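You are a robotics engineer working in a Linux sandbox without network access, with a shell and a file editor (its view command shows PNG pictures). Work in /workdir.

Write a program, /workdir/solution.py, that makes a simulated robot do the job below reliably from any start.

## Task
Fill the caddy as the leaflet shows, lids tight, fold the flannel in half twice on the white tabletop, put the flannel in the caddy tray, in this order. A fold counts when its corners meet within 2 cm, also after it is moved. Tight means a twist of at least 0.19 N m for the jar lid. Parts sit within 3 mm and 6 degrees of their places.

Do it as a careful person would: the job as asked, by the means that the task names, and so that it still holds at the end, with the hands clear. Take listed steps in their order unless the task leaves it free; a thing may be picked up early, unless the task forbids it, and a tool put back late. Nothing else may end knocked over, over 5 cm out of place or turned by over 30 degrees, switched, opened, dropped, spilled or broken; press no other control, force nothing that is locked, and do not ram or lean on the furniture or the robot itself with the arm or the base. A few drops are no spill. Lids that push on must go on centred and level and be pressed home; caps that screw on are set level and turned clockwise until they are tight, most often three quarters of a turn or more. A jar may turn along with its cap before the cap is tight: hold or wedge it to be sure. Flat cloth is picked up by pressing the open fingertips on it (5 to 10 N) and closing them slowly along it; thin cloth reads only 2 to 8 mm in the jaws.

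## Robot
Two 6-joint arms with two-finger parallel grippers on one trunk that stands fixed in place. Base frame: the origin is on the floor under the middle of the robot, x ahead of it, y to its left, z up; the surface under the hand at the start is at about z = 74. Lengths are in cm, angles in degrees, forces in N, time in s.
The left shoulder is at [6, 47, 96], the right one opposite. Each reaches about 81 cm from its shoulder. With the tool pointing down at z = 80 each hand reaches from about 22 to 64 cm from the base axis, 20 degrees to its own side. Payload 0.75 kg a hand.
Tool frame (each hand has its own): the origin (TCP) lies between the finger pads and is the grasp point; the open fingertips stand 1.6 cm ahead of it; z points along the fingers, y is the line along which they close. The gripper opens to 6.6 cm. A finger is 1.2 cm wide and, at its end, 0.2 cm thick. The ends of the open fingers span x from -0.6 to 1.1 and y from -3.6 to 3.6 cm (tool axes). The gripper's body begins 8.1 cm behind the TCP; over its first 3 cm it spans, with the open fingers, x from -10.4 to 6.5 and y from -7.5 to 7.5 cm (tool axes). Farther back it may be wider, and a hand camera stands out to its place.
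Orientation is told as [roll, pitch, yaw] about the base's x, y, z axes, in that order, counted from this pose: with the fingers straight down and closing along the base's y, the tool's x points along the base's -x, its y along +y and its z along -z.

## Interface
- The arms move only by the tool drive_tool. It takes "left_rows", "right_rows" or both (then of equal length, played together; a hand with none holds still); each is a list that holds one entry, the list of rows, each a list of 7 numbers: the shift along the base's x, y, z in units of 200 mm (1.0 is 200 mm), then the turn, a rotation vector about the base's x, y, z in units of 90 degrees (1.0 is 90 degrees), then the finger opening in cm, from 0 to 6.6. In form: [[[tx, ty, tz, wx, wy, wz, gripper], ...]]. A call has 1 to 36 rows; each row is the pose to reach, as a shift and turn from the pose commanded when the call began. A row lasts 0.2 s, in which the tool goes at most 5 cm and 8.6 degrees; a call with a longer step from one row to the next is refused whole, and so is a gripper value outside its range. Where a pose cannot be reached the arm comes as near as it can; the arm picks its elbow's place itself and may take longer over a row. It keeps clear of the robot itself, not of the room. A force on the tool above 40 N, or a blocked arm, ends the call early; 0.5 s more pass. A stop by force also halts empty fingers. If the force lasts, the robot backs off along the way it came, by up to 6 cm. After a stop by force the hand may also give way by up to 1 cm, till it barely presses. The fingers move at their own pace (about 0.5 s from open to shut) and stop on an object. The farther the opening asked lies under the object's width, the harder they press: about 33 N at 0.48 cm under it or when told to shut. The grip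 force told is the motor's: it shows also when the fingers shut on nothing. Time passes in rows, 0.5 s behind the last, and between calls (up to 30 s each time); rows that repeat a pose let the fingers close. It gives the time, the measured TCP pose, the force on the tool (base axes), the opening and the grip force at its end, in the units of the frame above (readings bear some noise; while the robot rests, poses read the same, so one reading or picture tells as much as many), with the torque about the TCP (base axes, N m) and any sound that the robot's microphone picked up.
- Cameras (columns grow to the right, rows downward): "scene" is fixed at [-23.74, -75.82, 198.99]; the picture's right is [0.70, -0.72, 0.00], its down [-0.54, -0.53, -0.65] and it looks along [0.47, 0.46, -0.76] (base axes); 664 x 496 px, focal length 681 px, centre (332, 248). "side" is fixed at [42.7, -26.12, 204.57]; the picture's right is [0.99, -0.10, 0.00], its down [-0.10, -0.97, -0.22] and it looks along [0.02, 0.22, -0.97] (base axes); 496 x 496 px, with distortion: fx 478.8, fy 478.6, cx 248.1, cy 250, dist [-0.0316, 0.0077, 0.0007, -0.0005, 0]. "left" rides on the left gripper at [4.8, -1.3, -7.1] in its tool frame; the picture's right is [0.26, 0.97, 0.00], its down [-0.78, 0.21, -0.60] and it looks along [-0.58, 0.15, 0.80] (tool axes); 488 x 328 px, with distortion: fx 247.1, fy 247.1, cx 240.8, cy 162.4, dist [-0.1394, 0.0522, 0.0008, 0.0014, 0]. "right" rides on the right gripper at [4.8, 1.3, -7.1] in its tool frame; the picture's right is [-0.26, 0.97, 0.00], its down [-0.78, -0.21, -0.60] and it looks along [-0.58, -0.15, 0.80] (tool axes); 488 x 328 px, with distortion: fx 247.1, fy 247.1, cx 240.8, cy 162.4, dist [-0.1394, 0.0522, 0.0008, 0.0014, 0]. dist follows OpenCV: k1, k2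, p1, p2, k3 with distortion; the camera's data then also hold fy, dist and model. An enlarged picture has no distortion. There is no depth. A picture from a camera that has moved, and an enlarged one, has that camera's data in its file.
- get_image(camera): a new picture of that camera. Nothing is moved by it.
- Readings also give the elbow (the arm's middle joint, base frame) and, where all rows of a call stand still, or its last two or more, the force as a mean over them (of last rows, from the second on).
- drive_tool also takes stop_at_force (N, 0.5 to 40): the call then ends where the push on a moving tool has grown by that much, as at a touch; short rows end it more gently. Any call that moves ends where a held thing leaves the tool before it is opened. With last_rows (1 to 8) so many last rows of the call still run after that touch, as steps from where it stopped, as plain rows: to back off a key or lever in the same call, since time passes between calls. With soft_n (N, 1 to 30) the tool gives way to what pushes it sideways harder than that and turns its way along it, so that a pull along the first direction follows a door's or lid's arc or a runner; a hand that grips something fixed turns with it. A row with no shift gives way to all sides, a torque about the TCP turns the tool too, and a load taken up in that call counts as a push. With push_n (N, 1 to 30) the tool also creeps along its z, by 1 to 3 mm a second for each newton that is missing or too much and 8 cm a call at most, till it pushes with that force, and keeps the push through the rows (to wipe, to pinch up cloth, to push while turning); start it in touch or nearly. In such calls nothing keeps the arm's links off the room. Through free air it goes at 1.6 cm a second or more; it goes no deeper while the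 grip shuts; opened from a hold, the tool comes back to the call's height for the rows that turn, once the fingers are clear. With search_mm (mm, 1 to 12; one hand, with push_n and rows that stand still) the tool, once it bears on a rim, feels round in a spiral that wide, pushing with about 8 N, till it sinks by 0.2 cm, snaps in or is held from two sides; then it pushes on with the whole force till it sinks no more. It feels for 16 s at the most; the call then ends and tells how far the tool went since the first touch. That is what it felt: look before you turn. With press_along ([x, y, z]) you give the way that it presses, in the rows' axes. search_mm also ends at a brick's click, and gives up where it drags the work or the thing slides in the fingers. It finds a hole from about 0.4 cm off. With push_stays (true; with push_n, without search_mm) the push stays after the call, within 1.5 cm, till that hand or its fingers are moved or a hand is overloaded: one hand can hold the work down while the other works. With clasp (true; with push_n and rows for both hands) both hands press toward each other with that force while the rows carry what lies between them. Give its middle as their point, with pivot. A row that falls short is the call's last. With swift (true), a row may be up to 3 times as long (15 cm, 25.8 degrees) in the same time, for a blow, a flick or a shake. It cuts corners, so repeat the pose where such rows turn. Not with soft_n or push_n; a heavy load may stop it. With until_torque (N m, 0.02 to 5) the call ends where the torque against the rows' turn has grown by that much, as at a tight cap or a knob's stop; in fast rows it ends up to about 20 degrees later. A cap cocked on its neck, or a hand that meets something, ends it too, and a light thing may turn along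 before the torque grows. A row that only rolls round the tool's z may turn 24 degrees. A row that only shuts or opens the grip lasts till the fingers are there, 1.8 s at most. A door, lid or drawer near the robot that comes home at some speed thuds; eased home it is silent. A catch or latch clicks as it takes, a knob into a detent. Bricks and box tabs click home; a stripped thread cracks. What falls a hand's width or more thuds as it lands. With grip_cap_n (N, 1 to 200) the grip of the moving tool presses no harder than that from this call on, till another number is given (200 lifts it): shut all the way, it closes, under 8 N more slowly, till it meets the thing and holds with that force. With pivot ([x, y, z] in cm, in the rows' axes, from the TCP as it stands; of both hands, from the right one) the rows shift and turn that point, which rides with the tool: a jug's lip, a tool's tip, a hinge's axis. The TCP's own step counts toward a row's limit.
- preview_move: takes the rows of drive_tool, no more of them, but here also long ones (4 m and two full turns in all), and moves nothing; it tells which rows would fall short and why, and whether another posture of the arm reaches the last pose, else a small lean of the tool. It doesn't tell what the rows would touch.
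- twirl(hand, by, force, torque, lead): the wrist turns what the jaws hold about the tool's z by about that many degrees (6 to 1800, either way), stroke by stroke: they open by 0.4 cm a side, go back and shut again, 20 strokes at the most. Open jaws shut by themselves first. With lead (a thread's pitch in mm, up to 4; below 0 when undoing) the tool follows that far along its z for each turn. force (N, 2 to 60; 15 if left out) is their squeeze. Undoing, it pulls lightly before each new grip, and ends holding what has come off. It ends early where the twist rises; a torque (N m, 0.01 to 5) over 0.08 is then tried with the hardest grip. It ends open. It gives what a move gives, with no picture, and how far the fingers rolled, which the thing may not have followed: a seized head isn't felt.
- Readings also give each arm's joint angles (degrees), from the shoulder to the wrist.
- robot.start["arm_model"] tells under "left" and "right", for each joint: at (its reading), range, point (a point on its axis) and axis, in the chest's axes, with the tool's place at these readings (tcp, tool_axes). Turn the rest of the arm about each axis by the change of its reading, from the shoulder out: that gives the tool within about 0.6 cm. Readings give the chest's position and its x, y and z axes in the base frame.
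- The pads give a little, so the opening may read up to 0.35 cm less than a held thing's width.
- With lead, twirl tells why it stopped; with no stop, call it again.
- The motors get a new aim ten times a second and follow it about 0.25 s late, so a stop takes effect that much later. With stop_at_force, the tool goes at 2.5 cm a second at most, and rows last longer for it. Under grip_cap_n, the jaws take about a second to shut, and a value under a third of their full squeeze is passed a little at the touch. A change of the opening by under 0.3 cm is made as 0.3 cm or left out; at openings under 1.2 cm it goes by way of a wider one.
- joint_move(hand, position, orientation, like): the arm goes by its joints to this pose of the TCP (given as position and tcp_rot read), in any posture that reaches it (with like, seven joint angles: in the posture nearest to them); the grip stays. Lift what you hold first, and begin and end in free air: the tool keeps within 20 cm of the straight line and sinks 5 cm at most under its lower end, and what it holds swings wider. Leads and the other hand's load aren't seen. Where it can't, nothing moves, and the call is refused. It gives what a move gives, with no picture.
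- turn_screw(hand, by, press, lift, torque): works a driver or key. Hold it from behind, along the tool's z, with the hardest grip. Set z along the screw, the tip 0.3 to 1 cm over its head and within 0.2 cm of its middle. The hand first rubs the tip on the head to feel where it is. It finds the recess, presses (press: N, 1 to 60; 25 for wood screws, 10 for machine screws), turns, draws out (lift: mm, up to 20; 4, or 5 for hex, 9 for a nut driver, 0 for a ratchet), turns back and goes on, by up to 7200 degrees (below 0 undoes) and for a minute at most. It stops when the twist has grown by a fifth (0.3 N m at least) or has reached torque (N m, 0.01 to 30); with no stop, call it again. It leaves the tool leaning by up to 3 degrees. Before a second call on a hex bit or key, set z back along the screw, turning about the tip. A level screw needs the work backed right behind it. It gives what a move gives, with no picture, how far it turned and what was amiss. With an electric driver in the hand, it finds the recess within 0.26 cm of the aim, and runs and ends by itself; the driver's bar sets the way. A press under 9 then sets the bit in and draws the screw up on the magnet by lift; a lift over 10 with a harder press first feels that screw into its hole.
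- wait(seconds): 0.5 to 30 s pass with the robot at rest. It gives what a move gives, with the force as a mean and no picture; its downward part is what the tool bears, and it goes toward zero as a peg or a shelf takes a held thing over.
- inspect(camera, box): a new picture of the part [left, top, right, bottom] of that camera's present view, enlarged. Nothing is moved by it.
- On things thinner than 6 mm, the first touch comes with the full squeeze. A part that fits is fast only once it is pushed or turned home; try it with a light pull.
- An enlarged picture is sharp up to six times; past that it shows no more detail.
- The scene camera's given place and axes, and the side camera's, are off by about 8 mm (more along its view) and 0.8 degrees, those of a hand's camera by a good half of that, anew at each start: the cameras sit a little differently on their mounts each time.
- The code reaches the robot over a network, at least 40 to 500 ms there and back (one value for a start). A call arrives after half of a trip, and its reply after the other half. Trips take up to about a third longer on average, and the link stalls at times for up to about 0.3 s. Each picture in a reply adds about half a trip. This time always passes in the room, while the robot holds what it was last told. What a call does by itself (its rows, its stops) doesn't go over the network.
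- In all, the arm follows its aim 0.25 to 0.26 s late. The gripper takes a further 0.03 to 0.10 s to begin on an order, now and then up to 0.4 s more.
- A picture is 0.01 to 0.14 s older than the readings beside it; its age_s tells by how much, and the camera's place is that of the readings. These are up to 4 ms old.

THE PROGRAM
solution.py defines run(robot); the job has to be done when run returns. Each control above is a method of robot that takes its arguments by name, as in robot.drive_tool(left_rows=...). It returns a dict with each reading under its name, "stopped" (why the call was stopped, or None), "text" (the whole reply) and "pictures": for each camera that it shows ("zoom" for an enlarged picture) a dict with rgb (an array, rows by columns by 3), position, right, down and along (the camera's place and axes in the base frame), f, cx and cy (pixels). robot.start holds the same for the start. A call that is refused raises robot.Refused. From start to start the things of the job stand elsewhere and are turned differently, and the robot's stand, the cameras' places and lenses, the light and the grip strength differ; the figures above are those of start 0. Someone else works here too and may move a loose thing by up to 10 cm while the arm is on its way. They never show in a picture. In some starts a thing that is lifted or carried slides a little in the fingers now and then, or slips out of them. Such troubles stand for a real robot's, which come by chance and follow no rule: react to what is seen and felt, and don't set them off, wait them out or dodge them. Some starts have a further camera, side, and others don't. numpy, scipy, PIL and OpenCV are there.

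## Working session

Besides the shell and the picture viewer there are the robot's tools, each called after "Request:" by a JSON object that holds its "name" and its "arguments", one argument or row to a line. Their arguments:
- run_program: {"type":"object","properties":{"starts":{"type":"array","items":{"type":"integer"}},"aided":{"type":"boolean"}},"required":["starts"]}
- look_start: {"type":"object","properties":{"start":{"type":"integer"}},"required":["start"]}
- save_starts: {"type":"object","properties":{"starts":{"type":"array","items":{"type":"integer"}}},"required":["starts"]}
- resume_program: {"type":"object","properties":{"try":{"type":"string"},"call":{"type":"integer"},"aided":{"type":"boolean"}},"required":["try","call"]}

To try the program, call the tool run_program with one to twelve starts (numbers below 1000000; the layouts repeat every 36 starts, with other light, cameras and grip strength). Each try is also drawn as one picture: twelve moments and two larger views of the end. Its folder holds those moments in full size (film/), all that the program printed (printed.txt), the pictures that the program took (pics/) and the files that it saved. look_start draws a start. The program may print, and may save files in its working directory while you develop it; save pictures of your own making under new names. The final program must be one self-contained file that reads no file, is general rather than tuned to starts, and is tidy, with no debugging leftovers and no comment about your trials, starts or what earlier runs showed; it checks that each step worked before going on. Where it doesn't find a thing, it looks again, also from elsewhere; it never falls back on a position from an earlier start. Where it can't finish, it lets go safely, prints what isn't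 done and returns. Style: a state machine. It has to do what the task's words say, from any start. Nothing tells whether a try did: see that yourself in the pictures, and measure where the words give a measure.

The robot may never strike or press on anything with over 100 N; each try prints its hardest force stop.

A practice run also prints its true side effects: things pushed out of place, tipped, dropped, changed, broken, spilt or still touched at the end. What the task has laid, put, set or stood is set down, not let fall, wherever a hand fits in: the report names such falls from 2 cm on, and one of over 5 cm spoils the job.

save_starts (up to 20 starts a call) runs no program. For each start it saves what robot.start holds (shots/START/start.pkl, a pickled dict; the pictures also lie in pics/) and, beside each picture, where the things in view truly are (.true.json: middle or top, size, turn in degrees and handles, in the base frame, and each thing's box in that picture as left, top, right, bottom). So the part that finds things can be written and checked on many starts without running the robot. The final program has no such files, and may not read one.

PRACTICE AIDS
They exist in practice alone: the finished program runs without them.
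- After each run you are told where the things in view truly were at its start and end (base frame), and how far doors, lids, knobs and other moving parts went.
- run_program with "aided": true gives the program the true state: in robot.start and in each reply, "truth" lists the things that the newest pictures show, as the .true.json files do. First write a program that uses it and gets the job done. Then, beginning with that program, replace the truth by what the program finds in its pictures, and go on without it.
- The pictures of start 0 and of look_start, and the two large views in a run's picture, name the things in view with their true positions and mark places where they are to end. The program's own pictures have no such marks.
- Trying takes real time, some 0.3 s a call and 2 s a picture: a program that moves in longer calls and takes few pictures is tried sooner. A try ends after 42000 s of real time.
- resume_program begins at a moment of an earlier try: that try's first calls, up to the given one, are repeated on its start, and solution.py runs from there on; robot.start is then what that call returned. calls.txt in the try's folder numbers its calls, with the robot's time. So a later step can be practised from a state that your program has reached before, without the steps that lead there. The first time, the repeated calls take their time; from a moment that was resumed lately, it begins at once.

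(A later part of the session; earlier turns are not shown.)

```bash
cd /workdir && cat src/60_handling.py
```

```text
# ---------------------------------------------------------------- handling the parts

PAD = np.array([0.0, 0.0, 0.9])
Plan = namedtuple("Plan", "score lean pick_yaw place_yaw")

# What a part is set into or onto, and the height of that rim above the part's seat.
HOSTS = {SIEVE: (JAR, 5.2), LID: (JAR, 1.1), CAP: (BOTTLE, 1.3)}


def grasp_pose(part, foot, yaw, lean):
    """The hand's pose for holding an upright part; lean tips the hand about its closing axis."""
    rotation = hand_rotation(yaw, lean)
    return frame(rotation, foot + (part.hold + 0.7 + 0.5 * math.sin(abs(lean))) * UP - rotation @ PAD)


def opening_for(part, room):
    return min(Arm.OPEN, part.width + 2 * room)


class Handler:
    """Picks parts up and sets them down on the table."""

    TURNS = np.radians(np.arange(-150, 151, 15))

    def __init__(self, rig, eyes, bench, scout):
        self.rig, self.eyes, self.bench, self.scout = rig, eyes, bench, scout
        self.held = None
        self.way_back = None
        self.on_top = None
        self.failed_picks = []
        self.aims = {part: np.array([{LID: -0.04, CAP: 0.0}.get(part, 0.04), -0.02]) for part in PARTS}

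    def best_yaw(self, arm, part, foot, lean, obstacles, turns=TURNS):
        """The score and yaw of the hand's freest approach to a part that stands there."""
        options = [(-9.0, 0.0)]
        for turned in turns:
            yaw = arm.bearing(foot) + turned
            pose = grasp_pose(part, foot, yaw, lean)
            if arm.reaches(pose, 28) and arm.reaches(shifted(pose, 11 * UP), 15):
                gap = min(hand_gap(carry(inverse(pose), obstacles), opening_for(part, 0.8)),
                          self.bench.room_gap(pose), 1.8)
                failures = sum(tried[:2] == (arm, part) and length(tried[2] - foot) < 2 and abs(tried[3] - yaw) < 0.6
                               for tried in self.failed_picks)
                options.append((gap - 0.15 * abs(turned) - 1.5 * abs(lean) - 0.6 * failures, yaw))
        return max(options)

    def closing_along(self, arm, part, plan, way):
        """The plan with the fingers closing along a way, where they have room to: a pull will not swing the part."""
        foot, obstacles = self.bench.loose[part], self.bench.obstacles([part])
        turns = [wrap(heading(way) + side * math.pi / 2 - arm.bearing(foot)) for side in (-1, 1)]
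        score, yaw = self.best_yaw(arm, part, foot, plan.lean, obstacles, turns)
        return plan._replace(pick_yaw=yaw) if score > 0 else plan

    def around_seat(self, part):
        return self.bench.obstacles([part, SIEVE, *HOSTS.get(part, ())[:1]], False)

    def plan(self, arm, part, source, target=None):
        """The best way for a hand to take the part from source to a spot on the table or to its seat."""
        around = self.bench.obstacles([part])
        goal, there = (self.bench.seat(part), self.around_seat(part)) if target is None else (target, around)
        plans = []
        for lean in np.radians([0] if part in (SIEVE, LID) and target is None else [0, 12, -12, 24, -24]):
            scores, yaws = zip(self.best_yaw(arm, part, source, lean, around),
                               self.best_yaw(arm, part, goal, lean, there))
            plans.append(Plan(min(scores), lean, *yaws))
            if min(scores) > 1.2:
                break
        return max(plans)

    def staging(self, part):
        """A spot where the left hand can leave the part for the right one, and the left hand's plan."""
        options = []
        for spot in self.bench.free_spots(part)[:60:3]:
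            plan = self.plan(self.rig.left, part, self.bench.loose[part], spot)
            options.append((min(plan.score, self.plan(self.rig.right, part, spot).score), -len(options), spot, plan))
            if options[-1][0] > 0.9:
                break
        if not options or max(options)[0] < -0.3:
            raise Trouble(f"no way to hand the {part.name} over")
        return max(options)[2:]

    def grip(self, arm, part, plan):
        """Close the fingers on the part, after a close look has shown where exactly it stands."""
        rig, foot = self.rig, self.bench.loose[part]
        above = (part.top - part.hold + 2.0) * UP
        self.failed_picks.append((arm, part, foot, plan.pick_yaw))
        self.scout.park(rig.other(arm))
        self.scout.travel(arm, shifted(grasp_pose(part, foot, plan.pick_yaw, plan.lean), above), grip=Arm.OPEN)
        view = self.eyes.look(arm.side, foot + part.top / 2 * UP, part.radius + part.top / 4 + 1.5)
        fit = fit_standing(view, part, foot, 1.2, 0.4)
        dbg('pick', arm.side, part.name, np.array(plan), 'fit', fit.pose[:3, 3] - foot, fit.support, fit.count)  #dbg
        show('pick', view, part, fit.pose)  #dbg
        if not convinces(fit, part, True):
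            raise Trouble(f"the {part.name} is not where it was")
        foot = view.on_level(view.project(fit.pose[:3, 3]), max(fit.pose[2, 3], TABLE_Z - 0.25))
        self.bench.put(part, foot)
        goal = grasp_pose(part, foot, plan.pick_yaw, plan.lean)
        rig.move(arm, shifted(goal, above - 0.8 * UP), pace=1.0, grip=opening_for(part, 0.8))
        rig.move(arm, shifted(goal, 0.5 * UP), pace=1.3)
        miss = rig.settle(arm, goal, PAD[2], 0.1, 3)
        rig.set_grip(arm, part.width - 0.3, 4)
        rig.set_grip(arm, 0.0)
        dbg('gripped', arm.width, miss, arm.place - goal[:3, 3])  #dbg
        if abs(arm.width - part.width + 0.15) > 0.45:
            raise Trouble(f"the {part.name} is not in the jaws")
        self.held = inverse(arm.pose) @ frame(None, foot)
        self.held[1, 3] = 0.0
        self.way_back = (arm, part, foot, plan._replace(place_yaw=plan.pick_yaw))
        del self.bench.loose[part]

    def lift(self, arm, part):
        self.rig.move(arm, shifted(arm.pose, 2.5 * UP), pace=1.2)
        self.check_hold(arm, part, self.eyes.look(arm.side))
        self.failed_picks.pop()

    def check_hold(self, arm, part, view):
        """Measure how the part sits in the fingers; it may have slid since the last look."""
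        if arm.width < 0.3:
            raise Trouble(f"the {part.name} slipped out of the fingers")
        pad = arm.pose @ frame(None, PAD)

        def refit(pose, reaches):
            return fit_model([view], part.edges, lambda v: pad @ nudge([*v, 0.0]) @ inverse(pad) @ pose,
                             [0.2, 0.08, 0.3, 0.7, 2.0], reaches)

        before = arm.pose @ self.held
        fit = refit(before, (14, 9, 6, 4, 3, 2))
        dbg('hold', part.name, arm.width, fit.values, fit.spread, fit.support, fit.count)  #dbg
        if fit.support < 0.75:
            slid = max((fit_model([view], part.edges, lambda v, s=slide: before @ frame(None, v - s * UP),
                                  [0.04, 0.04, 0.2], (6, 4, 2)) for slide in np.arange(0, 2.5, 0.4)), key=merit)
            if before[2, 3] - slid.pose[2, 3] > 0.35:
                dbg('SLID', part.name, before[2, 3] - slid.pose[2, 3], merit(fit), merit(slid), merit(refit(slid.pose, (9, 6, 4, 3, 2))))  #dbg
                slid = refit(slid.pose, (9, 6, 4, 3, 2))
                fit = slid if merit(slid) > 1.3 * merit(fit) else fit
        show('hold', view, part, fit.pose)  #dbg
        if fit.support > 0.4 and fit.count > 12:
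            self.held = inverse(arm.pose) @ fit.pose
        elif abs(arm.width - part.width + 0.15) > 0.45:
            raise Trouble(f"the {part.name} has shifted in the fingers")

    def back_off(self, arm, part):
        """Lift the part off what it has met, and measure how far, in degrees, that has swung it between the fingers."""
        self.rig.move(arm, shifted(arm.pose, 1.5 * UP), shifted(arm.pose, 6.0 * UP), pace=1.2)
        view, before = self.eyes.look(arm.side), arm.pose @ self.held
        pivot = frame(arm.pose[:3, :3], carry(before, part.pivot * UP))

        def refit(angle):
            return fit_model([view], part.edges,
                             lambda v: pivot @ nudge([*v[:4], angle + v[4], 0.0]) @ inverse(pivot) @ before,
                             [0.06, 0.04, 0.1, 0.5, 2.0], (4, 3, 2))

        angle, fit = max(((angle, refit(angle)) for angle in range(-24, 25, 3)),
                         key=lambda item: merit(item[1]) - 0.03 * abs(item[0]))
        dbg('swing', part.name, angle + fit.values[4], fit.values[:4], fit.support, fit.count)  #dbg
        tell(self.rig.robot, self.eyes, NAME[part])  #dbg
        show('swing', view, part, fit.pose)  #dbg
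        if fit.support < 0.35:
            raise Trouble(f"the {part.name} has shifted in the fingers")
        self.held = inverse(arm.pose) @ fit.pose
        return angle + fit.values[4]

    def look_past(self, arm, part):
        """A picture in which the held part is measured and then ruled out."""
        view = self.eyes.look(arm.side)
        self.check_hold(arm, part, view)
        view.hide(carry(arm.pose @ self.held, part.outline), 3)
        return view

    def hand_for(self, foot, plan):
        """The hand's pose that stands the held part upright on that point."""
        rotation = hand_rotation(plan.place_yaw, plan.lean)
        tilt = swing(rotation @ self.held[:3, 2], UP)
        if length(tilt) > math.radians(1.5):
            rotation = turn(tilt) @ rotation
        return frame(rotation, foot - rotation @ self.held[:3, 3])

    def bring(self, arm, foot, plan):
        """Carry the held part, clear of all others, until its foot is at that point."""
        goal = self.hand_for(foot, plan)
        self.scout.travel(arm, goal, goal[2, 3] - foot[2] + TABLE_Z + 12.0, pace=3.0)

    def let_go(self, arm, part, room):
        """Ease the force off, open the fingers a little and draw them straight up, off the part."""
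        opening = opening_for(part, room)
        self.rig.play({arm: np.linspace(arm.q + arm.lag, arm.at_ease, 4)[1:]})
        self.held = None
        for _ in range(3):
            widths = np.linspace(min(arm.width + 0.3, opening), opening, 3)
            if not self.rig.play({arm: [arm.at_ease] * 4}, {arm: widths}):
                break
        self.rig.move(arm, shifted(arm.pose, (part.top - part.hold + 2.5) * UP), pace=1.3)

    def ground(self, arm, goal, force, pace):
        """Lower the held part to the goal, and on until it bears; returns how far the hand stays above the goal."""
        for depth in np.arange(0.2, 3.2, 0.3):
            above = self.rig.press(arm, shifted(goal, -depth * UP), force, pace)
            if above > -0.04 or arm.force[2] > 6.5:
                break
        return above - depth

    def set_down(self, arm, part, spot, plan):
        self.bring(arm, spot + 2.0 * UP, plan)
        self.check_hold(arm, part, self.eyes.look(arm.side))
        goal = self.hand_for(spot, plan)
        self.rig.move(arm, shifted(goal, 0.6 * UP), pace=0.8)
        self.ground(arm, goal, 3.0, 0.3)
        dbg('set_down', arm.place[2] - goal[2, 3], arm.force)  #dbg
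        self.bench.put(part, carry(arm.pose, self.held[:3, 3]))
        self.let_go(arm, part, 0.8)

    def put_back(self):
        """Stand a part that is still in the fingers where it was taken from."""
        if self.held is not None and self.way_back[0].width > max(self.way_back[0].grip, 0.3):
            self.set_down(*self.way_back)
        self.held = None
```

```bash
cd /workdir && cat src/62_fitting.py
```

```text
class Fitter(Handler):
    """Seats the parts in the caddy, with the right hand."""

    TIGHT = 0.19
    ROLL = 24.0
    idle_twist = None
    NUDGES = 0.13 * np.array([(0, 0), (0, 0), (-1, 0), (1, 0), (0, 1), (0, -1), (-1, -1), (1, 1), (-1, 1), (1, -1)])

    def approach(self, arm, part, plan):
        """Carry the part over its seat, wherever the caddy now stands; returns the plan that suits."""
        confirmed = False
        for _ in range(4):
            seat = self.bench.seat(part)
            self.bring(arm, at_height(seat, TABLE_Z + 13.0 + 2.0 * (part is CAP)), plan)
            view = self.look_past(arm, part)
            if self.scout.caddy_view(view, self.eyes.caddy) or self.scout.caddy_unmoved(view) or confirmed:
                return plan
            self.scout.find_caddy(lambda: self.look_past(arm, part), 45)
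            confirmed = length(self.bench.seat(part) - seat) < 1.0
            score, yaw = self.best_yaw(arm, part, self.bench.seat(part), plan.lean, self.around_seat(part))
            if score < 0:
                raise Trouble(f"the {part.name}'s seat cannot be reached with this grip")
            plan = plan._replace(place_yaw=yaw)
        raise Trouble("the caddy is not where it was")

    def refit_caddy(self, view, part):
        """The caddy's pose as a close picture shows it around the part's seat."""
        self.bench.hide_parts(view)
        about = frame(None, self.bench.seat(part))
        fit = fit_model([view], caddy_edges, lambda v: about @ nudge(v) @ inverse(about) @ self.eyes.caddy,
                        [0.2, 0.2, 0.12, 0.3, 0.3, 0.3], (8, 6, 4, 3, 2))
        dbg('low', fit.values, fit.spread, fit.support, fit.count)  #dbg
        show('caddy', view, None, fit.pose)  #dbg
        if fit.support < 0.5:
            raise Trouble("the caddy is not where it was")
        return fit.pose

    def dips(self, arm, part, at_rim):
        """Whether the part goes on down from that pose; it is tried lightly first, lest it swing in the fingers."""
        self.rig.move(arm, shifted(at_rim, 0.9 * UP), pace=1.2)
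        free = max(arm.force[2], 2.0)
        miss = self.rig.settle(arm, shifted(at_rim, 0.4 * UP), self.held[2, 3])
        if part in (BRUSH, LOUPE):
            above = self.rig.press(arm, shifted(at_rim, -0.45 * UP), 0.0, 0.3)
            dbg('touch', part.name, miss, above, arm.place - at_rim[:3, 3], arm.force, free)  #dbg
            if above > 0.12 and arm.force[2] > free + 5.0:
                return False
        above = self.rig.press(arm, shifted(at_rim, -0.8 * UP), 0.0, 0.35)
        dbg('enter', part.name, miss, above, arm.place - at_rim[:3, 3], arm.force)  #dbg
        return above < (0.62 if part is LID else 0.3) and length(arm.place[:2] - at_rim[:2, 3]) < 0.4

    def enter(self, arm, part, plan):
        """Lower the part past the rim of its seat; returns the hand's pose for the seated part."""
        rig, rim, swung = self.rig, HOSTS.get(part, (None, CADDY_TOP - HOLE_FLOOR))[1], 0.0
        for nudged in self.NUDGES:
            rig.move(arm, self.hand_for(self.bench.seat(part) + (rim + 2.2) * UP, plan), pace=2.0)
            seat = carry(self.refit_caddy(self.look_past(arm, part), part), SEATS[part])
            goal = self.hand_for(seat + rot_z(plan.place_yaw)[:, :2] @ (self.aims[part] + nudged), plan)
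            if self.dips(arm, part, shifted(goal, rim * UP)):
                return goal
            # A part that lands on one side of the rim leans toward the other, and takes the hand with it.
            # That is where a hole lies, whereas a neck lies the other way.
            drawn, angle = (arm.place - goal[:3, 3]) @ toward(plan.place_yaw), self.back_off(arm, part)
            drawn += math.radians(angle) * part.pivot
            self.aims[part][0] += (-0.13 if part in (LID, CAP) else 0.13) * np.sign(drawn) * (abs(drawn) > 0.25)
            swung += angle
            if abs(swung) > 4.0:
                raise Trouble(f"the {part.name} has swung in the fingers")
        raise Trouble(f"the {part.name} does not go into its seat")

    def insert(self, arm, part, plan):
        """Take the held part to its seat and leave it there, a lid or cap tight."""
        goal = self.enter(arm, part, self.approach(arm, part, plan))
        if part is LID:
            self.catch_thread(arm, goal)
        else:
            if part is SIEVE:
                # The fingers have room to open in the jar's mouth only while their tips are just inside it.
                clear = self.bench.seat(part)[2] + part.hold + 0.6 - carry(goal, TIP)[2]
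                above = self.rig.press(arm, shifted(goal, max(clear, 0.3) * UP), 0.0, 0.7)
            else:
                above = self.ground(arm, goal, 12.0 if part is CAP else 4.0, 0.7)
            dbg('down', above, 0, arm.place - goal[:3, 3], arm.force)  #dbg
            if above > (0.6 if part is SIEVE else 0.9) or length(arm.place[:2] - goal[:2, 3]) > 0.6:
                self.back_off(arm, part)
                raise Trouble(f"the {part.name} is stuck on its way down")
        top = carry(goal, self.held[:3, 3]) + part.top * UP
        self.bench.seated.append(part)
        self.on_top = frame(goal[:3, :3], top - goal[:3, :3] @ TIP)
        self.let_go(arm, part, 0.22 if part is SIEVE else 0.6)

    def bear(self, arm, pose, push, wanted, roll=0.0, sideways=0.0):
        """Bear down in line with the pose, rolling the wrist; returns the push that comes nearer the wanted force."""
        q = arm.joints_for(frame(pose[:3, :3], at_height(pose[:3, 3], arm.place[2])))
        command = np.append(arm.pressing(q + arm.slack(q)[0], push, sideways)[:5], arm.q[5])
        stop = self.rig.play({arm: [command + step * np.eye(6)[5] for step in np.radians(np.linspace(0, roll, 4)[1:])]})
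        dbg('bear', push, roll, 'tau', -arm.moment @ arm.pose[:3, 2], arm.force, arm.place - pose[:3, 3], (stop or '')[:40], spin(self.rig.robot))  #dbg
        if stop:
            raise Trouble(stop)
        return float(np.clip(push + 0.5 * (wanted - arm.force[2]), wanted, 1.7 * wanted + 4.0))

    def catch_thread(self, arm, seated):
        push = 22.0
        for _ in range(min(6, int((165 - math.degrees(arm.q[5])) / self.ROLL))):
            push = self.bear(arm, seated, push, 15.0, self.ROLL)

    def turn_lid(self, steps, wedge=0.0):
        """A clockwise stroke with the fingertips bearing on the lid, sideways by wedge; returns the twists felt.

        It ends early where the twist is far beyond tight or the fingertips wander off.
        """
        rig, arm, push, sideways, twists = self.rig, self.rig.right, 38.0, 0.5 * wedge, []
        aside = toward(arm.bearing(self.on_top[:3, 3]) + math.pi / 2)
        begin = arm.pose_at(np.append(arm.joints_for(self.on_top)[:5], math.radians(-160)))
        self.scout.travel(arm, shifted(begin, 1.5 * UP), begin[2, 3] + 1.5, grip=4.1)
        rig.settle(arm, shifted(begin, 1.0 * UP), TIP[2], 0.08, 3)
        rig.press(arm, begin, 10.0)
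        for step in range(steps):
            push = self.bear(arm, begin, push, 29.0, self.ROLL, sideways)
            sideways = np.clip(sideways + 0.8 * (wedge + arm.force @ aside), 0.0, 3.0 * wedge)
            twists.append(-arm.moment @ arm.pose[:3, 2])
            if step > 1 and np.mean(twists[-2:]) > 2.1 * self.TIGHT or length((arm.place - begin[:3, 3])[:2]) > 0.9:
                break
        rig.move(arm, shifted(arm.pose, 1.2 * UP), pace=1.0)
        return twists

    def tighten_lid(self):
        """Screw the lid down. The fingers' push holds the jar, and in the end wedges it against the side of its hole.

        The twist counts from what the wrist feels while the lid still runs freely.
        """
        for stroke in range(4):
            twists = self.turn_lid(13)
            if self.idle_twist is None:
                self.idle_twist = np.median(twists[:8])
            if stroke and np.mean(twists[-3:]) - self.idle_twist > self.TIGHT / 3:
                break
        else:
            raise Trouble("the lid does not get tight")
        best = 0.0
        for wedge in (9.0, 10.0, 11.0):
            best = max(best, np.convolve(self.turn_lid(9, wedge), (0.5, 0.5)).max() - self.idle_twist)
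            dbg('WEDGE', wedge, np.mean(twists[-3:]) - self.idle_twist, best)  #dbg
            if best > 1.6 * self.TIGHT:
                break
        if best < self.TIGHT:
            print(f"the lid is as tight as the fingers get it, yet its twist reads only {best:.2f} N m")

    def press_cap(self):
        """Press the cap home with the shut fingertips."""
        rig, arm = self.rig, self.rig.right
        self.scout.travel(arm, shifted(self.on_top, 1.5 * UP), self.on_top[2, 3] + 1.5, grip=0.0, pace=1.5)
        rig.settle(arm, shifted(self.on_top, 0.8 * UP), TIP[2], 0.1, 3)
        rig.press(arm, shifted(self.on_top, -0.2 * UP), 12.0)
        push = 28.0
        for _ in range(8):
            push = self.bear(arm, self.on_top, push, 35.0)
            if arm.force[2] > 31.0:
                return rig.move(arm, shifted(self.on_top, 3.0 * UP), pace=1.0)
        raise Trouble("the cap could not be pressed firmly")

    def shows_seated(self, view, part):
        seat = carry(self.refit_caddy(copy.deepcopy(view), part), SEATS[part])
        hidden = 3.4 if part is SIEVE else CADDY_TOP - SEATS[part][2]
        fit = max((fit_model([view], lambda *seen: part.edges(*seen, hidden),
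                             lambda v: frame(None, seat) @ nudge([*v, 0.0]), [0.3, 0.3, 0.4, 2.0, 2.0], reaches)
                   for reaches in ((10, 6, 4, 3, 2), (4, 3, 2))), key=merit)
        show('done', view, part, fit.pose)  #dbg
        off = fit.pose[:3, 3] - seat
        dbg('seated', part.name, off, fit.values[3:], fit.spread, fit.support, fit.count)  #dbg
        return (fit.support > 0.3 and length(off[:2]) < 0.4 and length(fit.values[3:]) < 5.0
                and off[2] < (0.25 if part in (LID, CAP) else 0.45))

    def is_seated(self, part):
        """Look whether the part sits where it belongs: from just above it and, in doubt, from other sides."""
        arm, high = self.rig.right, at_height(self.on_top[:3, 3], Scout.TRAVEL_Z)
        others = [frame(rot_z(angle) @ self.on_top[:3, :3], high) for angle in np.radians([-50, 50, 100, -100])]
        for pose in [shifted(self.on_top, 2.7 * UP)] + [pose for pose in others
                                                        if arm.reaches(pose, 20) and self.bench.room_gap(pose) > 0]:
            self.scout.travel(arm, pose, pose[2, 3], Arm.OPEN)
            if self.shows_seated(self.eyes.look(arm.side), part):
                return True
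        return False
```

```bash
cd /workdir && cat src/90_job.py
```

```text
# ---------------------------------------------------------------- the job

class Job:
    """The state machine: each state does one step, checks it and returns the next state."""

    TRIES = 6
    DRAGS = 4

    def __init__(self, robot):
        self.robot = robot
        self.rig = Rig(robot)
        self.eyes = Eyes(self.rig)
        self.bench = Bench(self.eyes)
        self.scout = Scout(self.rig, self.eyes, self.bench)
        self.fitter = Fitter(self.rig, self.eyes, self.bench, self.scout)
        self.folder = Stower(self.rig, self.eyes, self.bench, self.scout)
        self.flannel = Outline.placed(47.0, 7.0, 0.0, SHEET, SHEET)
        self.folds = 0
        self.drags = 0
        self.smoothings = 0
        self.calibrated = False
        self.to_do = list(PARTS)
        self.lifted = set()
        self.troubles = 0

    def run(self):
        state = self.choose
        while state:
            try:
                state = state()
            except (Trouble, self.robot.Refused) as trouble:
                print(f"{state.__name__}: {trouble}")
                report_trouble(self, state, trouble)  #dbg
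                self.troubles += 1
                state = self.recover if self.troubles < self.TRIES else self.give_up

    def choose(self):
        if not self.calibrated:
            return self.calibrate
        if not self.to_do:
            return self.view_flannel
        part = self.to_do[0]
        if part in self.bench.seated:
            return self.secure
        if part not in self.bench.loose:
            return self.survey
        in_reach = self.fitter.plan(self.rig.right, part, self.bench.loose[part]).score > 0.7
        return self.seat if in_reach else self.hand_over

    def calibrate(self):
        self.scout.calibrate()
        self.calibrated, self.troubles = True, 0
        return self.choose

    def survey(self):
        self.scout.survey([part for part in self.to_do if part not in self.bench.loose])
        return self.choose

    def pick(self, arm, part, plan):
        flannel = None if part in self.lifted else self.bench.cloth_under(part)
        if flannel is None:
            self.fitter.grip(arm, part, plan)
        else:
            foot = self.bench.loose[part]
            self.fitter.grip(arm, part, self.fitter.closing_along(arm, part, plan, foot - flannel))
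            self.folder.strip_off(arm, foot, unit(foot - flannel))
        self.fitter.lift(arm, part)
        self.lifted.add(part)

    def hand_over(self):
        """The left hand stands the next part where the right one can take it."""
        arm, part = self.rig.left, self.to_do[0]
        self.scout.locate(arm, part)
        spot, plan = self.fitter.staging(part)
        self.pick(arm, part, plan)
        self.fitter.set_down(arm, part, spot, plan)
        return self.seat

    def seat(self):
        arm, part = self.rig.right, self.to_do[0]
        self.scout.locate(arm, part)
        plan = self.fitter.plan(arm, part, self.bench.loose[part])
        if plan.score < -0.3:
            raise Trouble(f"the right hand cannot take the {part.name} to its seat")
        self.pick(arm, part, plan)
        self.fitter.insert(arm, part, plan)
        return self.secure

    def secure(self):
        """Tighten the part if it is a lid or cap, and see that it sits right."""
        part = self.to_do[0]
        if part is LID:
            self.fitter.tighten_lid()
        elif part is CAP:
            self.fitter.press_cap()
        if not self.fitter.is_seated(part):
            raise Trouble(f"the {part.name} does not sit right")
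        tell(self.robot, self.eyes, NAME[part])  #dbg
        self.to_do.pop(0)
        self.troubles = 0
        return self.choose

    def view_flannel(self):
        """See how the flannel lies; that tells what is to be done with it next."""
        expected = self.flannel
        stowed = self.in_tray(expected.middle)
        if stowed:
            self.scout.find_caddy(self.folder.look_past_cloth, 45)
        self.flannel = self.folder.find(expected, TABLE_Z + 0.1 + 0.15 * expected.folds + CADDY_FLOOR * stowed)
        if self.flannel.folds < expected.folds:
            raise Trouble("the flannel does not lie as it was laid")
        if not self.flannel.even:
            raise Trouble("the flannel's corners do not meet")
        if self.flannel.folds > self.folds:
            self.troubles = self.drags = 0
        self.folds = self.flannel.folds
        if self.folds == 2 and self.in_tray(self.flannel.middle):
            return self.finish if self.in_tray(self.flannel.corners) else self.tuck_in
        return (self.fold_once, self.fold_twice, self.stow)[self.folds]

    def in_tray(self, points):
        return bool(np.abs(carry(inverse(self.eyes.caddy), points)[..., :2] - TRAY_MIDDLE).max() < TRAY_HALF + 0.3)

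    def in_place(self, goal, drag):
        """Whether the flannel lies at the goal; if not, it is dragged there and has to be viewed again."""
        if goal is self.flannel or self.drags and self.flannel.lies_as(goal, 1.5 * self.drags, 4.0 * self.drags):
            return True
        if self.drags == self.DRAGS:
            raise Trouble("the flannel does not follow the fingers")
        self.drags += 1
        drag(self.flannel, goal)
        self.flannel = goal
        return False

    def fold_once(self):
        if self.flannel.rucked and self.smoothings < self.DRAGS:
            self.smoothings += 1
            self.folder.smooth(self.flannel)
        elif self.in_place(self.folder.sheet_place(), self.folder.spread):
            self.flannel = self.folder.fold_sheet(self.flannel)
        return self.view_flannel

    def fold_twice(self):
        if self.in_place(self.folder.strip_place(), self.folder.turn_strip):
            self.flannel = self.folder.fold_strip(self.flannel)
        return self.view_flannel

    def stow(self):
        if self.in_place(self.folder.packet_place(self.flannel), self.folder.slide_packet):
            self.flannel = self.folder.stow(self.flannel)
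        return self.view_flannel

    def tuck_in(self):
        self.drags += 1
        if self.drags > self.DRAGS:
            raise Trouble("the flannel does not follow the fingers")
        self.flannel = self.folder.tuck_in(self.flannel)
        return self.view_flannel

    def recover(self):
        """Empty the hands and lift them; what was being handled has to be looked for anew."""
        self.empty_hands()
        self.lift_hands()
        if self.to_do:
            self.bench.loose.pop(self.to_do[0], None)
        return self.choose

    def empty_hands(self):
        if self.to_do:
            self.fitter.put_back()
        else:
            self.folder.put_down()

    def lift_hands(self):
        for arm in self.rig.arms:
            if arm.place[2] < Scout.TRAVEL_Z:
                self.rig.set_grip(arm, min(arm.width + 1.0, Arm.OPEN))
                self.rig.move(arm, shifted(arm.pose, (Scout.TRAVEL_Z - arm.place[2]) * UP), pace=1.5)

    def give_up(self):
        for step in (self.empty_hands, self.lift_hands):
            try:
                step()
            except (Trouble, self.robot.Refused) as trouble:
                print(f"while letting go: {trouble}")
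        steps = ["fold the flannel once", "fold it again", "put it in the tray"][self.folds:]
        print("not done: " + ", ".join([f"seat the {part.name}" for part in self.to_do] + steps))

    def finish(self):
        self.lift_hands()
        print("done")


def run(robot):
    Job(robot).run()
```

```bash
cd /workdir && cut -c1-220 runs/194_start10101/calls.txt | sed -n 85,146p; ls runs/194_start10101 runs/194_start10101/pics | tail -40
```

```text
85 162.5 s get_image
86 168.1 s drive_tool
87 168.4 s get_image
88 170.8 s drive_tool
89 171.0 s get_image
90 172.3 s drive_tool
91 173.7 s drive_tool
92 175.7 s drive_tool
93 177.8 s drive_tool
94 179.2 s drive_tool
95 180.8 s drive_tool
96 182.7 s drive_tool
97 184.0 s drive_tool
98 184.2 s get_image
99 188.4 s drive_tool
100 188.6 s get_image
101 192.0 s drive_tool
102 192.2 s inspect
103 193.6 s drive_tool
104 194.7 s drive_tool
105 196.1 s drive_tool
106 197.8 s drive_tool
107 199.0 s drive_tool
108 200.3 s drive_tool
109 200.6 s get_image
110 206.9 s drive_tool
111 207.1 s get_image
112 208.8 s drive_tool
113 209.0 s get_image
114 210.3 s drive_tool
115 211.7 s drive_tool
116 213.1 s drive_tool
117 214.5 s drive_tool
118 215.8 s drive_tool
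119 217.2 s drive_tool
120 218.6 s drive_tool
121 220.5 s drive_tool
122 222.7 s drive_tool
123 223.0 s get_image
124 229.4 s drive_tool
125 229.6 s get_image
126 231.8 s drive_tool
127 232.9 s drive_tool
128 236.1 s drive_tool
129 236.4 s get_image
130 239.3 s drive_tool
131 242.3 s drive_tool
132 242.5 s get_image
133 244.6 s drive_tool
134 248.0 s drive_tool
135 251.1 s drive_tool
136 251.4 s get_image
137 254.4 s drive_tool
138 257.6 s drive_tool
139 257.8 s get_image
140 260.1 s drive_tool
141 262.7 s drive_tool
142 265.9 s drive_tool
143 266.1 s get_image
144 268.8 s drive_tool
145 270.0 s drive_tool
146 271.1 s drive_tool
082_left.json
082_left.png
084_left.json
084_left.png
095_right.json
095_right.png
097_zoom.json
097_zoom.png
107_right.json
107_right.png
110_right.json
110_right.png
112_right.json
112_right.png
122_right.json
122_right.png
125_right.json
125_right.png
127_zoom.json
127_zoom.png
135_right.json
135_right.png
137_right.json
137_right.png
139_right.json
139_right.png
151_right.json
151_right.png
153_right.json
153_right.png
158_right.json
158_right.png
161_right.json
161_right.png
166_right.json
166_right.png
169_right.json
169_right.png
174_right.json
174_right.png
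```

```bash
cd /workdir && cat src/00_head.py src/10_geometry.py src/15_kinematics.py src/20_arm.py
```

```text
"""Fill the care caddy, fold the flannel twice and lay it in the caddy's tray."""

import copy
import itertools
import math
from collections import namedtuple

import cv2
import numpy as np
from scipy.optimize import least_squares
from scipy.spatial.transform import Rotation

TABLE_Z = 74.0


class Trouble(Exception):
    """A step did not work."""
# ---------------------------------------------------------------- geometry

UP = np.array([0.0, 0.0, 1.0])
HAND_DOWN = np.diag([-1.0, 1.0, -1.0])


def frame(rotation=None, origin=(0.0, 0.0, 0.0)):
    pose = np.eye(4)
    pose[:3, 3] = origin
    if rotation is not None:
        pose[:3, :3] = rotation
    return pose


def turn(vector):
    """Rotation matrix of a rotation vector in radians."""
    return cv2.Rodrigues(np.asarray(vector, float))[0]


def turn_of(rotation):
    return Rotation.from_matrix(rotation).as_rotvec()


def rot_x(angle):
    c, s = math.cos(angle), math.sin(angle)
    return np.array([[1, 0, 0], [0, c, -s], [0, s, c]])


def rot_y(angle):
    c, s = math.cos(angle), math.sin(angle)
    return np.array([[c, 0, s], [0, 1, 0], [-s, 0, c]])


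def rot_z(angle):
    c, s = math.cos(angle), math.sin(angle)
    return np.array([[c, -s, 0], [s, c, 0], [0, 0, 1]])


def nudge(step):
    """Pose made of a shift (cm) and a rotation vector (degrees)."""
    return frame(turn(np.radians(step[3:6])), step[:3])


def shifted(pose, by):
    return frame(pose[:3, :3], pose[:3, 3] + by)


def inverse(pose):
    return frame(pose[:3, :3].T, -pose[:3, :3].T @ pose[:3, 3])


def carry(pose, points):
    return np.asarray(points, float) @ pose[:3, :3].T + pose[:3, 3]


def length(vector):
    return np.linalg.norm(vector, axis=-1)


def unit(vector):
    return vector / np.maximum(length(vector), 1e-9)[..., None]


def heading(vector):
    return math.atan2(vector[1], vector[0])


def toward(angle):
    return np.array([math.cos(angle), math.sin(angle), 0.0])


def at_height(point, z):
    return np.array([point[0], point[1], z], float)


def wrap(angle):
    return (angle + math.pi) % (2 * math.pi) - math.pi


def angle_between(a, b):
    return math.degrees(math.acos(np.clip(np.dot(unit(a), unit(b)), -1, 1)))


def swing(a, b):
    """Rotation vector of the shortest turn from direction a to direction b."""
    return unit(np.cross(a, b)) * math.radians(angle_between(a, b))


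def hand_rotation(yaw, lean=0.0, lean_heading=None):
    """Fingers down, turned by yaw, then tipped by lean toward lean_heading."""
    way = toward(yaw if lean_heading is None else lean_heading)
    return turn(np.cross(way, UP) * lean) @ rot_z(yaw) @ HAND_DOWN
class Kinematics:
    """A six-joint arm: waist, shoulder, elbow and a roll-pitch-roll wrist."""

    FLANGE = np.array([[0.0, 0.0, 1.0], [0.0, 1.0, 0.0], [-1.0, 0.0, 0.0]])

    def __init__(self, model, chest):
        points = np.array(model["point"])
        self.shoulder = points[1] + chest
        upper = points[3] - points[1]
        self.upper = length(upper)
        self.bend = math.atan2(length(upper[:2]), upper[2]) - math.radians(model["at"][1])
        self.fore = length(points[5] - points[3])
        self.hand = length(np.array(model["tcp"]) - points[5])
        limits = np.radians(np.delete(model["range"], 2, axis=0))
        self.low, self.high = limits[:, 0], limits[:, 1]

    def chain(self, q):
        """The tool's pose, the joints' axes and a point on each axis."""
        waist = rot_z(q[0])
        elbow = self.shoulder + waist @ rot_y(q[1] + self.bend)[:, 2] * self.upper
        forearm = waist @ rot_y(q[1] + q[2] - math.pi / 2)
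        wrist = elbow + forearm[:, 0] * self.fore
        hand = forearm @ rot_x(q[3]) @ rot_y(q[4])
        pose = frame(hand @ rot_x(q[5]) @ self.FLANGE, wrist + hand[:, 0] * self.hand)
        axes = np.array([UP, waist[:, 1], waist[:, 1], forearm[:, 0], hand[:, 1], hand[:, 0]])
        return pose, axes, np.array([self.shoulder, self.shoulder, elbow, wrist, wrist, wrist])

    def forward(self, q):
        return self.chain(q)[0]

    def backward(self, pose):
        """Elbow-up joint angles; a pose out of reach gives a stretched arm."""
        wrist = pose[:3, 3] - pose[:3, 2] * self.hand - self.shoulder
        span = min(length(wrist), self.upper + self.fore - 1e-6)
        rise = math.atan2(length(wrist[:2]), wrist[2])
        a, b = self.upper, self.fore
        at_shoulder = math.acos(np.clip((a * a + span * span - b * b) / (2 * a * span), -1, 1))
        at_elbow = math.acos(np.clip((span * span - a * a - b * b) / (2 * a * b), -1, 1))
        q = [heading(wrist), rise - at_shoulder - self.bend, at_elbow + self.bend]
        w = (rot_z(q[0]) @ rot_y(q[1] + q[2] - math.pi / 2)).T @ pose[:3, :3] @ self.FLANGE.T
        return np.array(q + [math.atan2(w[1, 0], -w[2, 0]), math.acos(np.clip(w[0, 0], -1, 1)),
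                             math.atan2(w[0, 1], w[0, 2])])

    def torques(self, q, force, point=None):
        """Joint torques (N m) from a force (N) at a point of the hand."""
        pose, axes, pivots = self.chain(q)
        point = pose[:3, 3] if point is None else point
        return (axes * np.cross((point - pivots) / 100, force)).sum(1)
TIP = np.array([0.0, 0.0, 1.6])


class Arm:
    """One arm: where it truly is, and which commands take it to a pose.

    The joints read off by constant angles (zero) and the camera sits a little
    off its given place (mount); both are found by calibration. Each joint also
    rests beside its command, by its sag under gravity and by its friction.
    """

    OPEN = 6.6
    SAG = np.radians([0.0, 0.14, 0.11, 0.42, 0.40, 0.0])
    FRICTION = np.radians([0.14, 0.19, 0.10, 0.15, 0.18, 0.16])
    GIVE = np.radians([0.14, 0.14, 0.11, 0.42, 0.40, 0.40])
    LOAD_FRICTION = np.radians([0.0, 0.08, 0.08, 0.0, 0.0, 0.0])

    def __init__(self, side, start):
        self.side = side
        self.kin = Kinematics(start["arm_model"][side], np.array(start["chest position"]))
        self.read(start)
        self.zero = np.zeros(6)
        self.given_mount = inverse(self.kin.forward(self.q)) @ given_pose(start["pictures"][side])
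        self.mount = self.given_mount
        self.lag = self.slack(self.q)[0]
        self.grip = self.OPEN

    def read(self, reply):
        side = self.side
        turned = Rotation.from_euler("xyz", reply[side + "_tcp_rot"], degrees=True).as_matrix()
        self.q = self.kin.backward(frame(turned @ HAND_DOWN, reply[side + "_position"]))
        self.width = reply[side + "_grip_width"]
        self.force = np.array(reply.get(side + "_mean force") or reply[side + "_contact_force"])
        self.moment = np.array(reply[side + "_moment"])

    @property
    def pose(self):
        return self.pose_at(self.q)

    @property
    def place(self):
        return self.pose[:3, 3]

    @property
    def tip(self):
        """The point between the fingertips."""
        return carry(self.pose, TIP)

    @property
    def lowest(self):
        """The height of the fingertips' lowest corner."""
        corners = [TIP + (x, side * (self.width / 2 + 0.1), 0) for x in (-0.6, 0.6) for side in (-1, 1)]
        return carry(self.pose, corners)[:, 2].min()

    @property
    def at_ease(self):
        """The command that keeps the arm where it is without pressing."""
        return self.q + self.slack(self.q)[0]

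    def pose_at(self, q):
        return self.kin.forward(q + self.zero)

    def joints_for(self, pose):
        return self.kin.backward(pose) - self.zero

    def reaches(self, pose, elbow=32.0, twist=80.0):
        """Whether the pose is in reach, clear of joint limits and of a stretched elbow."""
        q = self.joints_for(pose)
        margin = np.radians([5, 3, 3, 175 - twist, 4, 6])
        return bool(np.all(q > self.kin.low + margin) and np.all(q < self.kin.high - margin)
                    and math.radians(elbow) < q[2] < math.radians(152) and q[4] > 0.25)

    def drawn_in(self, pose):
        """The pose, moved toward the shoulder as far as it takes to come within reach."""
        way = -toward(self.bearing(pose[:3, 3]))
        options = [shifted(pose, step * way) for step in np.arange(0.0, 10.0, 0.5)]
        return next((option for option in options if self.joints_for(option)[2] > math.radians(24)), pose)

    def bearing(self, point):
        return heading(point - self.kin.shoulder)

    def slack(self, q):
        """Middle and half width of the band in which a command moves no joint."""
        pose, axes, pivots = self.kin.chain(q)
        weights = ((7.8, (pivots[1] + pivots[2]) / 2, 2), (7.8, (pivots[2] + pivots[3]) / 2, 3),
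                   (8.8, pivots[4] + 9.0 * pose[:3, 2] - 1.5 * pose[:3, 0], 6))
        load = np.zeros(6)
        for weight, point, joints in weights:
            load[:joints] += (axes * np.cross((point - pivots) / 100, -weight * UP)).sum(1)[:joints]
        return -self.SAG * load, self.FRICTION + self.LOAD_FRICTION * np.abs(load)

    def line(self, goal, pace, start=None, least=2):
        """Joint angles, one set a row, along a straight line with a soft start and end."""
        q0 = self.q if start is None else start
        q1, begin = self.joints_for(goal), self.pose_at(q0)
        shift = goal[:3, 3] - begin[:3, 3]
        tip = swing(begin[:3, 2], goal[:3, 2])
        turning = math.degrees(length(tip) + abs(q1[5] - q0[5]) / 2)
        count = max(least, math.ceil(1.3 * max(length(shift) / pace, turning / min(7.0, 3 * pace))))
        steps = np.minimum(np.minimum(np.arange(1, count + 1), np.arange(count, 0, -1)),
                           max(1.0, count / 4))
        path = []
        for part in np.cumsum(steps) / steps.sum():
            pose = frame(turn(tip * part) @ begin[:3, :3], begin[:3, 3] + shift * part)
            path.append(np.append(self.joints_for(pose)[:5], q0[5] + (q1[5] - q0[5]) * part))
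        return path

    def route(self, goals, pace):
        path = []
        for goal in goals:
            path += self.line(goal, pace, path[-1] if path else None)
        return path

    def commands(self, path):
        """Joint commands that make the joints follow the path despite sag and friction."""
        middle, half = self.slack(self.q)
        side = np.clip((self.lag - middle) / half, -1, 1)
        result, before = [], self.q
        for q in path:
            side = np.clip(side + (q - before) / math.radians(0.04), -1, 1)
            middle, half = self.slack(q)
            result.append(q + middle + half * side)
            before = q
        return result

    def pressing(self, command, force, sideways=0.0):
        """The command, moved on so far that the fingertips bear down, and round the shoulder, with these forces."""
        tip = carry(self.kin.forward(command), TIP)
        push = sideways * toward(self.bearing(tip) + math.pi / 2) - force * UP
        return command + self.GIVE * self.kin.torques(command, push, tip)

    def relax(self, gain):
        """In free air the lag lies within the slack: draw the estimate toward it."""
        middle, half = self.slack(self.q)
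        self.lag += gain * (np.clip(self.lag, middle - half, middle + half) - self.lag)


class Rig:
    """Both arms, and the calls that move them."""

    def __init__(self, robot):
        self.robot = robot
        self.left = Arm("left", robot.start)
        self.right = Arm("right", robot.start)
        self.arms = (self.left, self.right)

    def other(self, arm):
        return self.right if arm is self.left else self.left

    def call(self, name, **arguments):
        aims = [arm.q + arm.lag for arm in self.arms]
        reply = getattr(self.robot, name)(**arguments)
        for arm, aim in zip(self.arms, aims):
            arm.read(reply)
            arm.lag = aim - arm.q
        return reply

    def play(self, commands, grips=None, **options):
        """Send joint commands ({arm: one a row}); returns why the arms stopped early, or None."""
        arms = list(commands)
        count = max(len(commands[arm]) for arm in arms)
        tracks = {}
        for arm in arms:
            grip = np.atleast_1d((grips or {}).get(arm, arm.grip))
            tracks[arm] = np.array([np.append(commands[arm][min(k, len(commands[arm]) - 1)],
                                              grip[min(k, len(grip) - 1)]) for k in range(count)])
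        tracks = self.subdivide(tracks)
        while len(tracks[arms[0]]):
            rows = {arm: self.rows(arm, tracks[arm][:36]) for arm in arms}
            count = min(len(some) for some in rows.values())
            reply = self.call("drive_tool", **{arm.side + "_rows": [rows[arm][:count]] for arm in arms},
                              **options)
            for arm in arms:
                arm.grip = float(tracks[arm][count - 1, 6])
                arm.lag = tracks[arm][count - 1, :6] - arm.q
                tracks[arm] = tracks[arm][count:]
            if reply["stopped"]:
                for arm in arms:
                    arm.lag = np.zeros(6)
                return reply["stopped"]
            if "out of reach" in reply["text"]:
                for arm in arms:
                    arm.lag = arm.slack(arm.q)[0]
                return "a hand is out of reach"
        return None

    @staticmethod
    def subdivide(tracks):
        """Put in rows wherever a step would be longer than the robot takes."""
        last = {arm: np.append(arm.q + arm.lag, tracks[arm][0, 6]) for arm in tracks}
        result = {arm: [] for arm in tracks}
        for rows in zip(*tracks.values()):
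            need = 1
            for arm, row in zip(tracks, rows):
                step = inverse(arm.kin.forward(last[arm])) @ arm.kin.forward(row)
                need = max(need, math.ceil(length(step[:3, 3]) / 4.6),
                           math.ceil(math.degrees(length(turn_of(step[:3, :3]))) / 8.0))
            for arm, row in zip(tracks, rows):
                result[arm] += list(np.linspace(last[arm], row, need + 1)[1:])
                last[arm] = row
        return {arm: np.array(rows) for arm, rows in result.items()}

    @staticmethod
    def rows(arm, track):
        """The track's first rows, as far as they stay within a half turn."""
        base, rows = arm.kin.forward(arm.q + arm.lag), []
        for row in track:
            pose = arm.kin.forward(row)
            turned = np.degrees(turn_of(pose[:3, :3] @ base[:3, :3].T))
            if length(turned) > 170:
                break
            rows.append([float(v) for v in (*(pose[:3, 3] - base[:3, 3]) / 20, *turned / 90,
                                            np.clip(row[6], 0, Arm.OPEN))])
        return rows

    def follow(self, paths, grips=None, touching=False, **options):
        """Run joint paths ({arm: path}); a stop is a trouble."""
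        stop = self.play({arm: arm.commands(path) for arm, path in paths.items()}, grips, **options)
        if stop:
            raise Trouble(stop)
        if not touching:
            for arm in paths:
                arm.relax(0.6)

    def move(self, arm, *goals, pace=3.5, grip=None, touching=False):
        self.follow({arm: arm.route(goals, pace)}, None if grip is None else {arm: grip}, touching)

    def move_all(self, goals, pace=3.5, grip=None, touching=False):
        """Move the hands at once, each to its goal ({arm: pose})."""
        self.follow({arm: arm.line(goal, pace) for arm, goal in goals.items()},
                    None if grip is None else dict.fromkeys(goals, grip), touching)

    def settle(self, arm, goal, tip=0.0, within=0.05, tries=6):
        """Correct the hand until the point that far ahead of the TCP is on its goal."""
        for attempt in range(tries + 1):
            miss = carry(goal, tip * UP) - carry(arm.pose, tip * UP)
            if (length(miss[:2]) < within and abs(miss[2]) < 3 * within) or arm.force[2] > 18 or attempt == tries:
                return length(miss[:2])
            self.follow({arm: arm.line(goal, 1.0, least=3)})

    def press(self, arm, goal, force, pace=0.6):
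        """Move to the goal and bear down there; returns how far the hand stays above it."""
        commands = arm.commands(arm.line(goal, pace, least=3))
        forces = np.linspace(0, force, 2 + math.ceil(force / 4))[1:]
        stop = self.play({arm: commands + [arm.pressing(commands[-1], f) for f in forces]})
        if stop:
            raise Trouble(stop)
        return arm.place[2] - goal[2, 3]

    def set_grip(self, arm, width, rows=2, **options):
        widths = np.linspace(arm.grip, width, rows + 1)[1:] if rows > 2 else width
        return self.play({arm: [arm.q + arm.lag] * rows}, {arm: widths}, **options)
```

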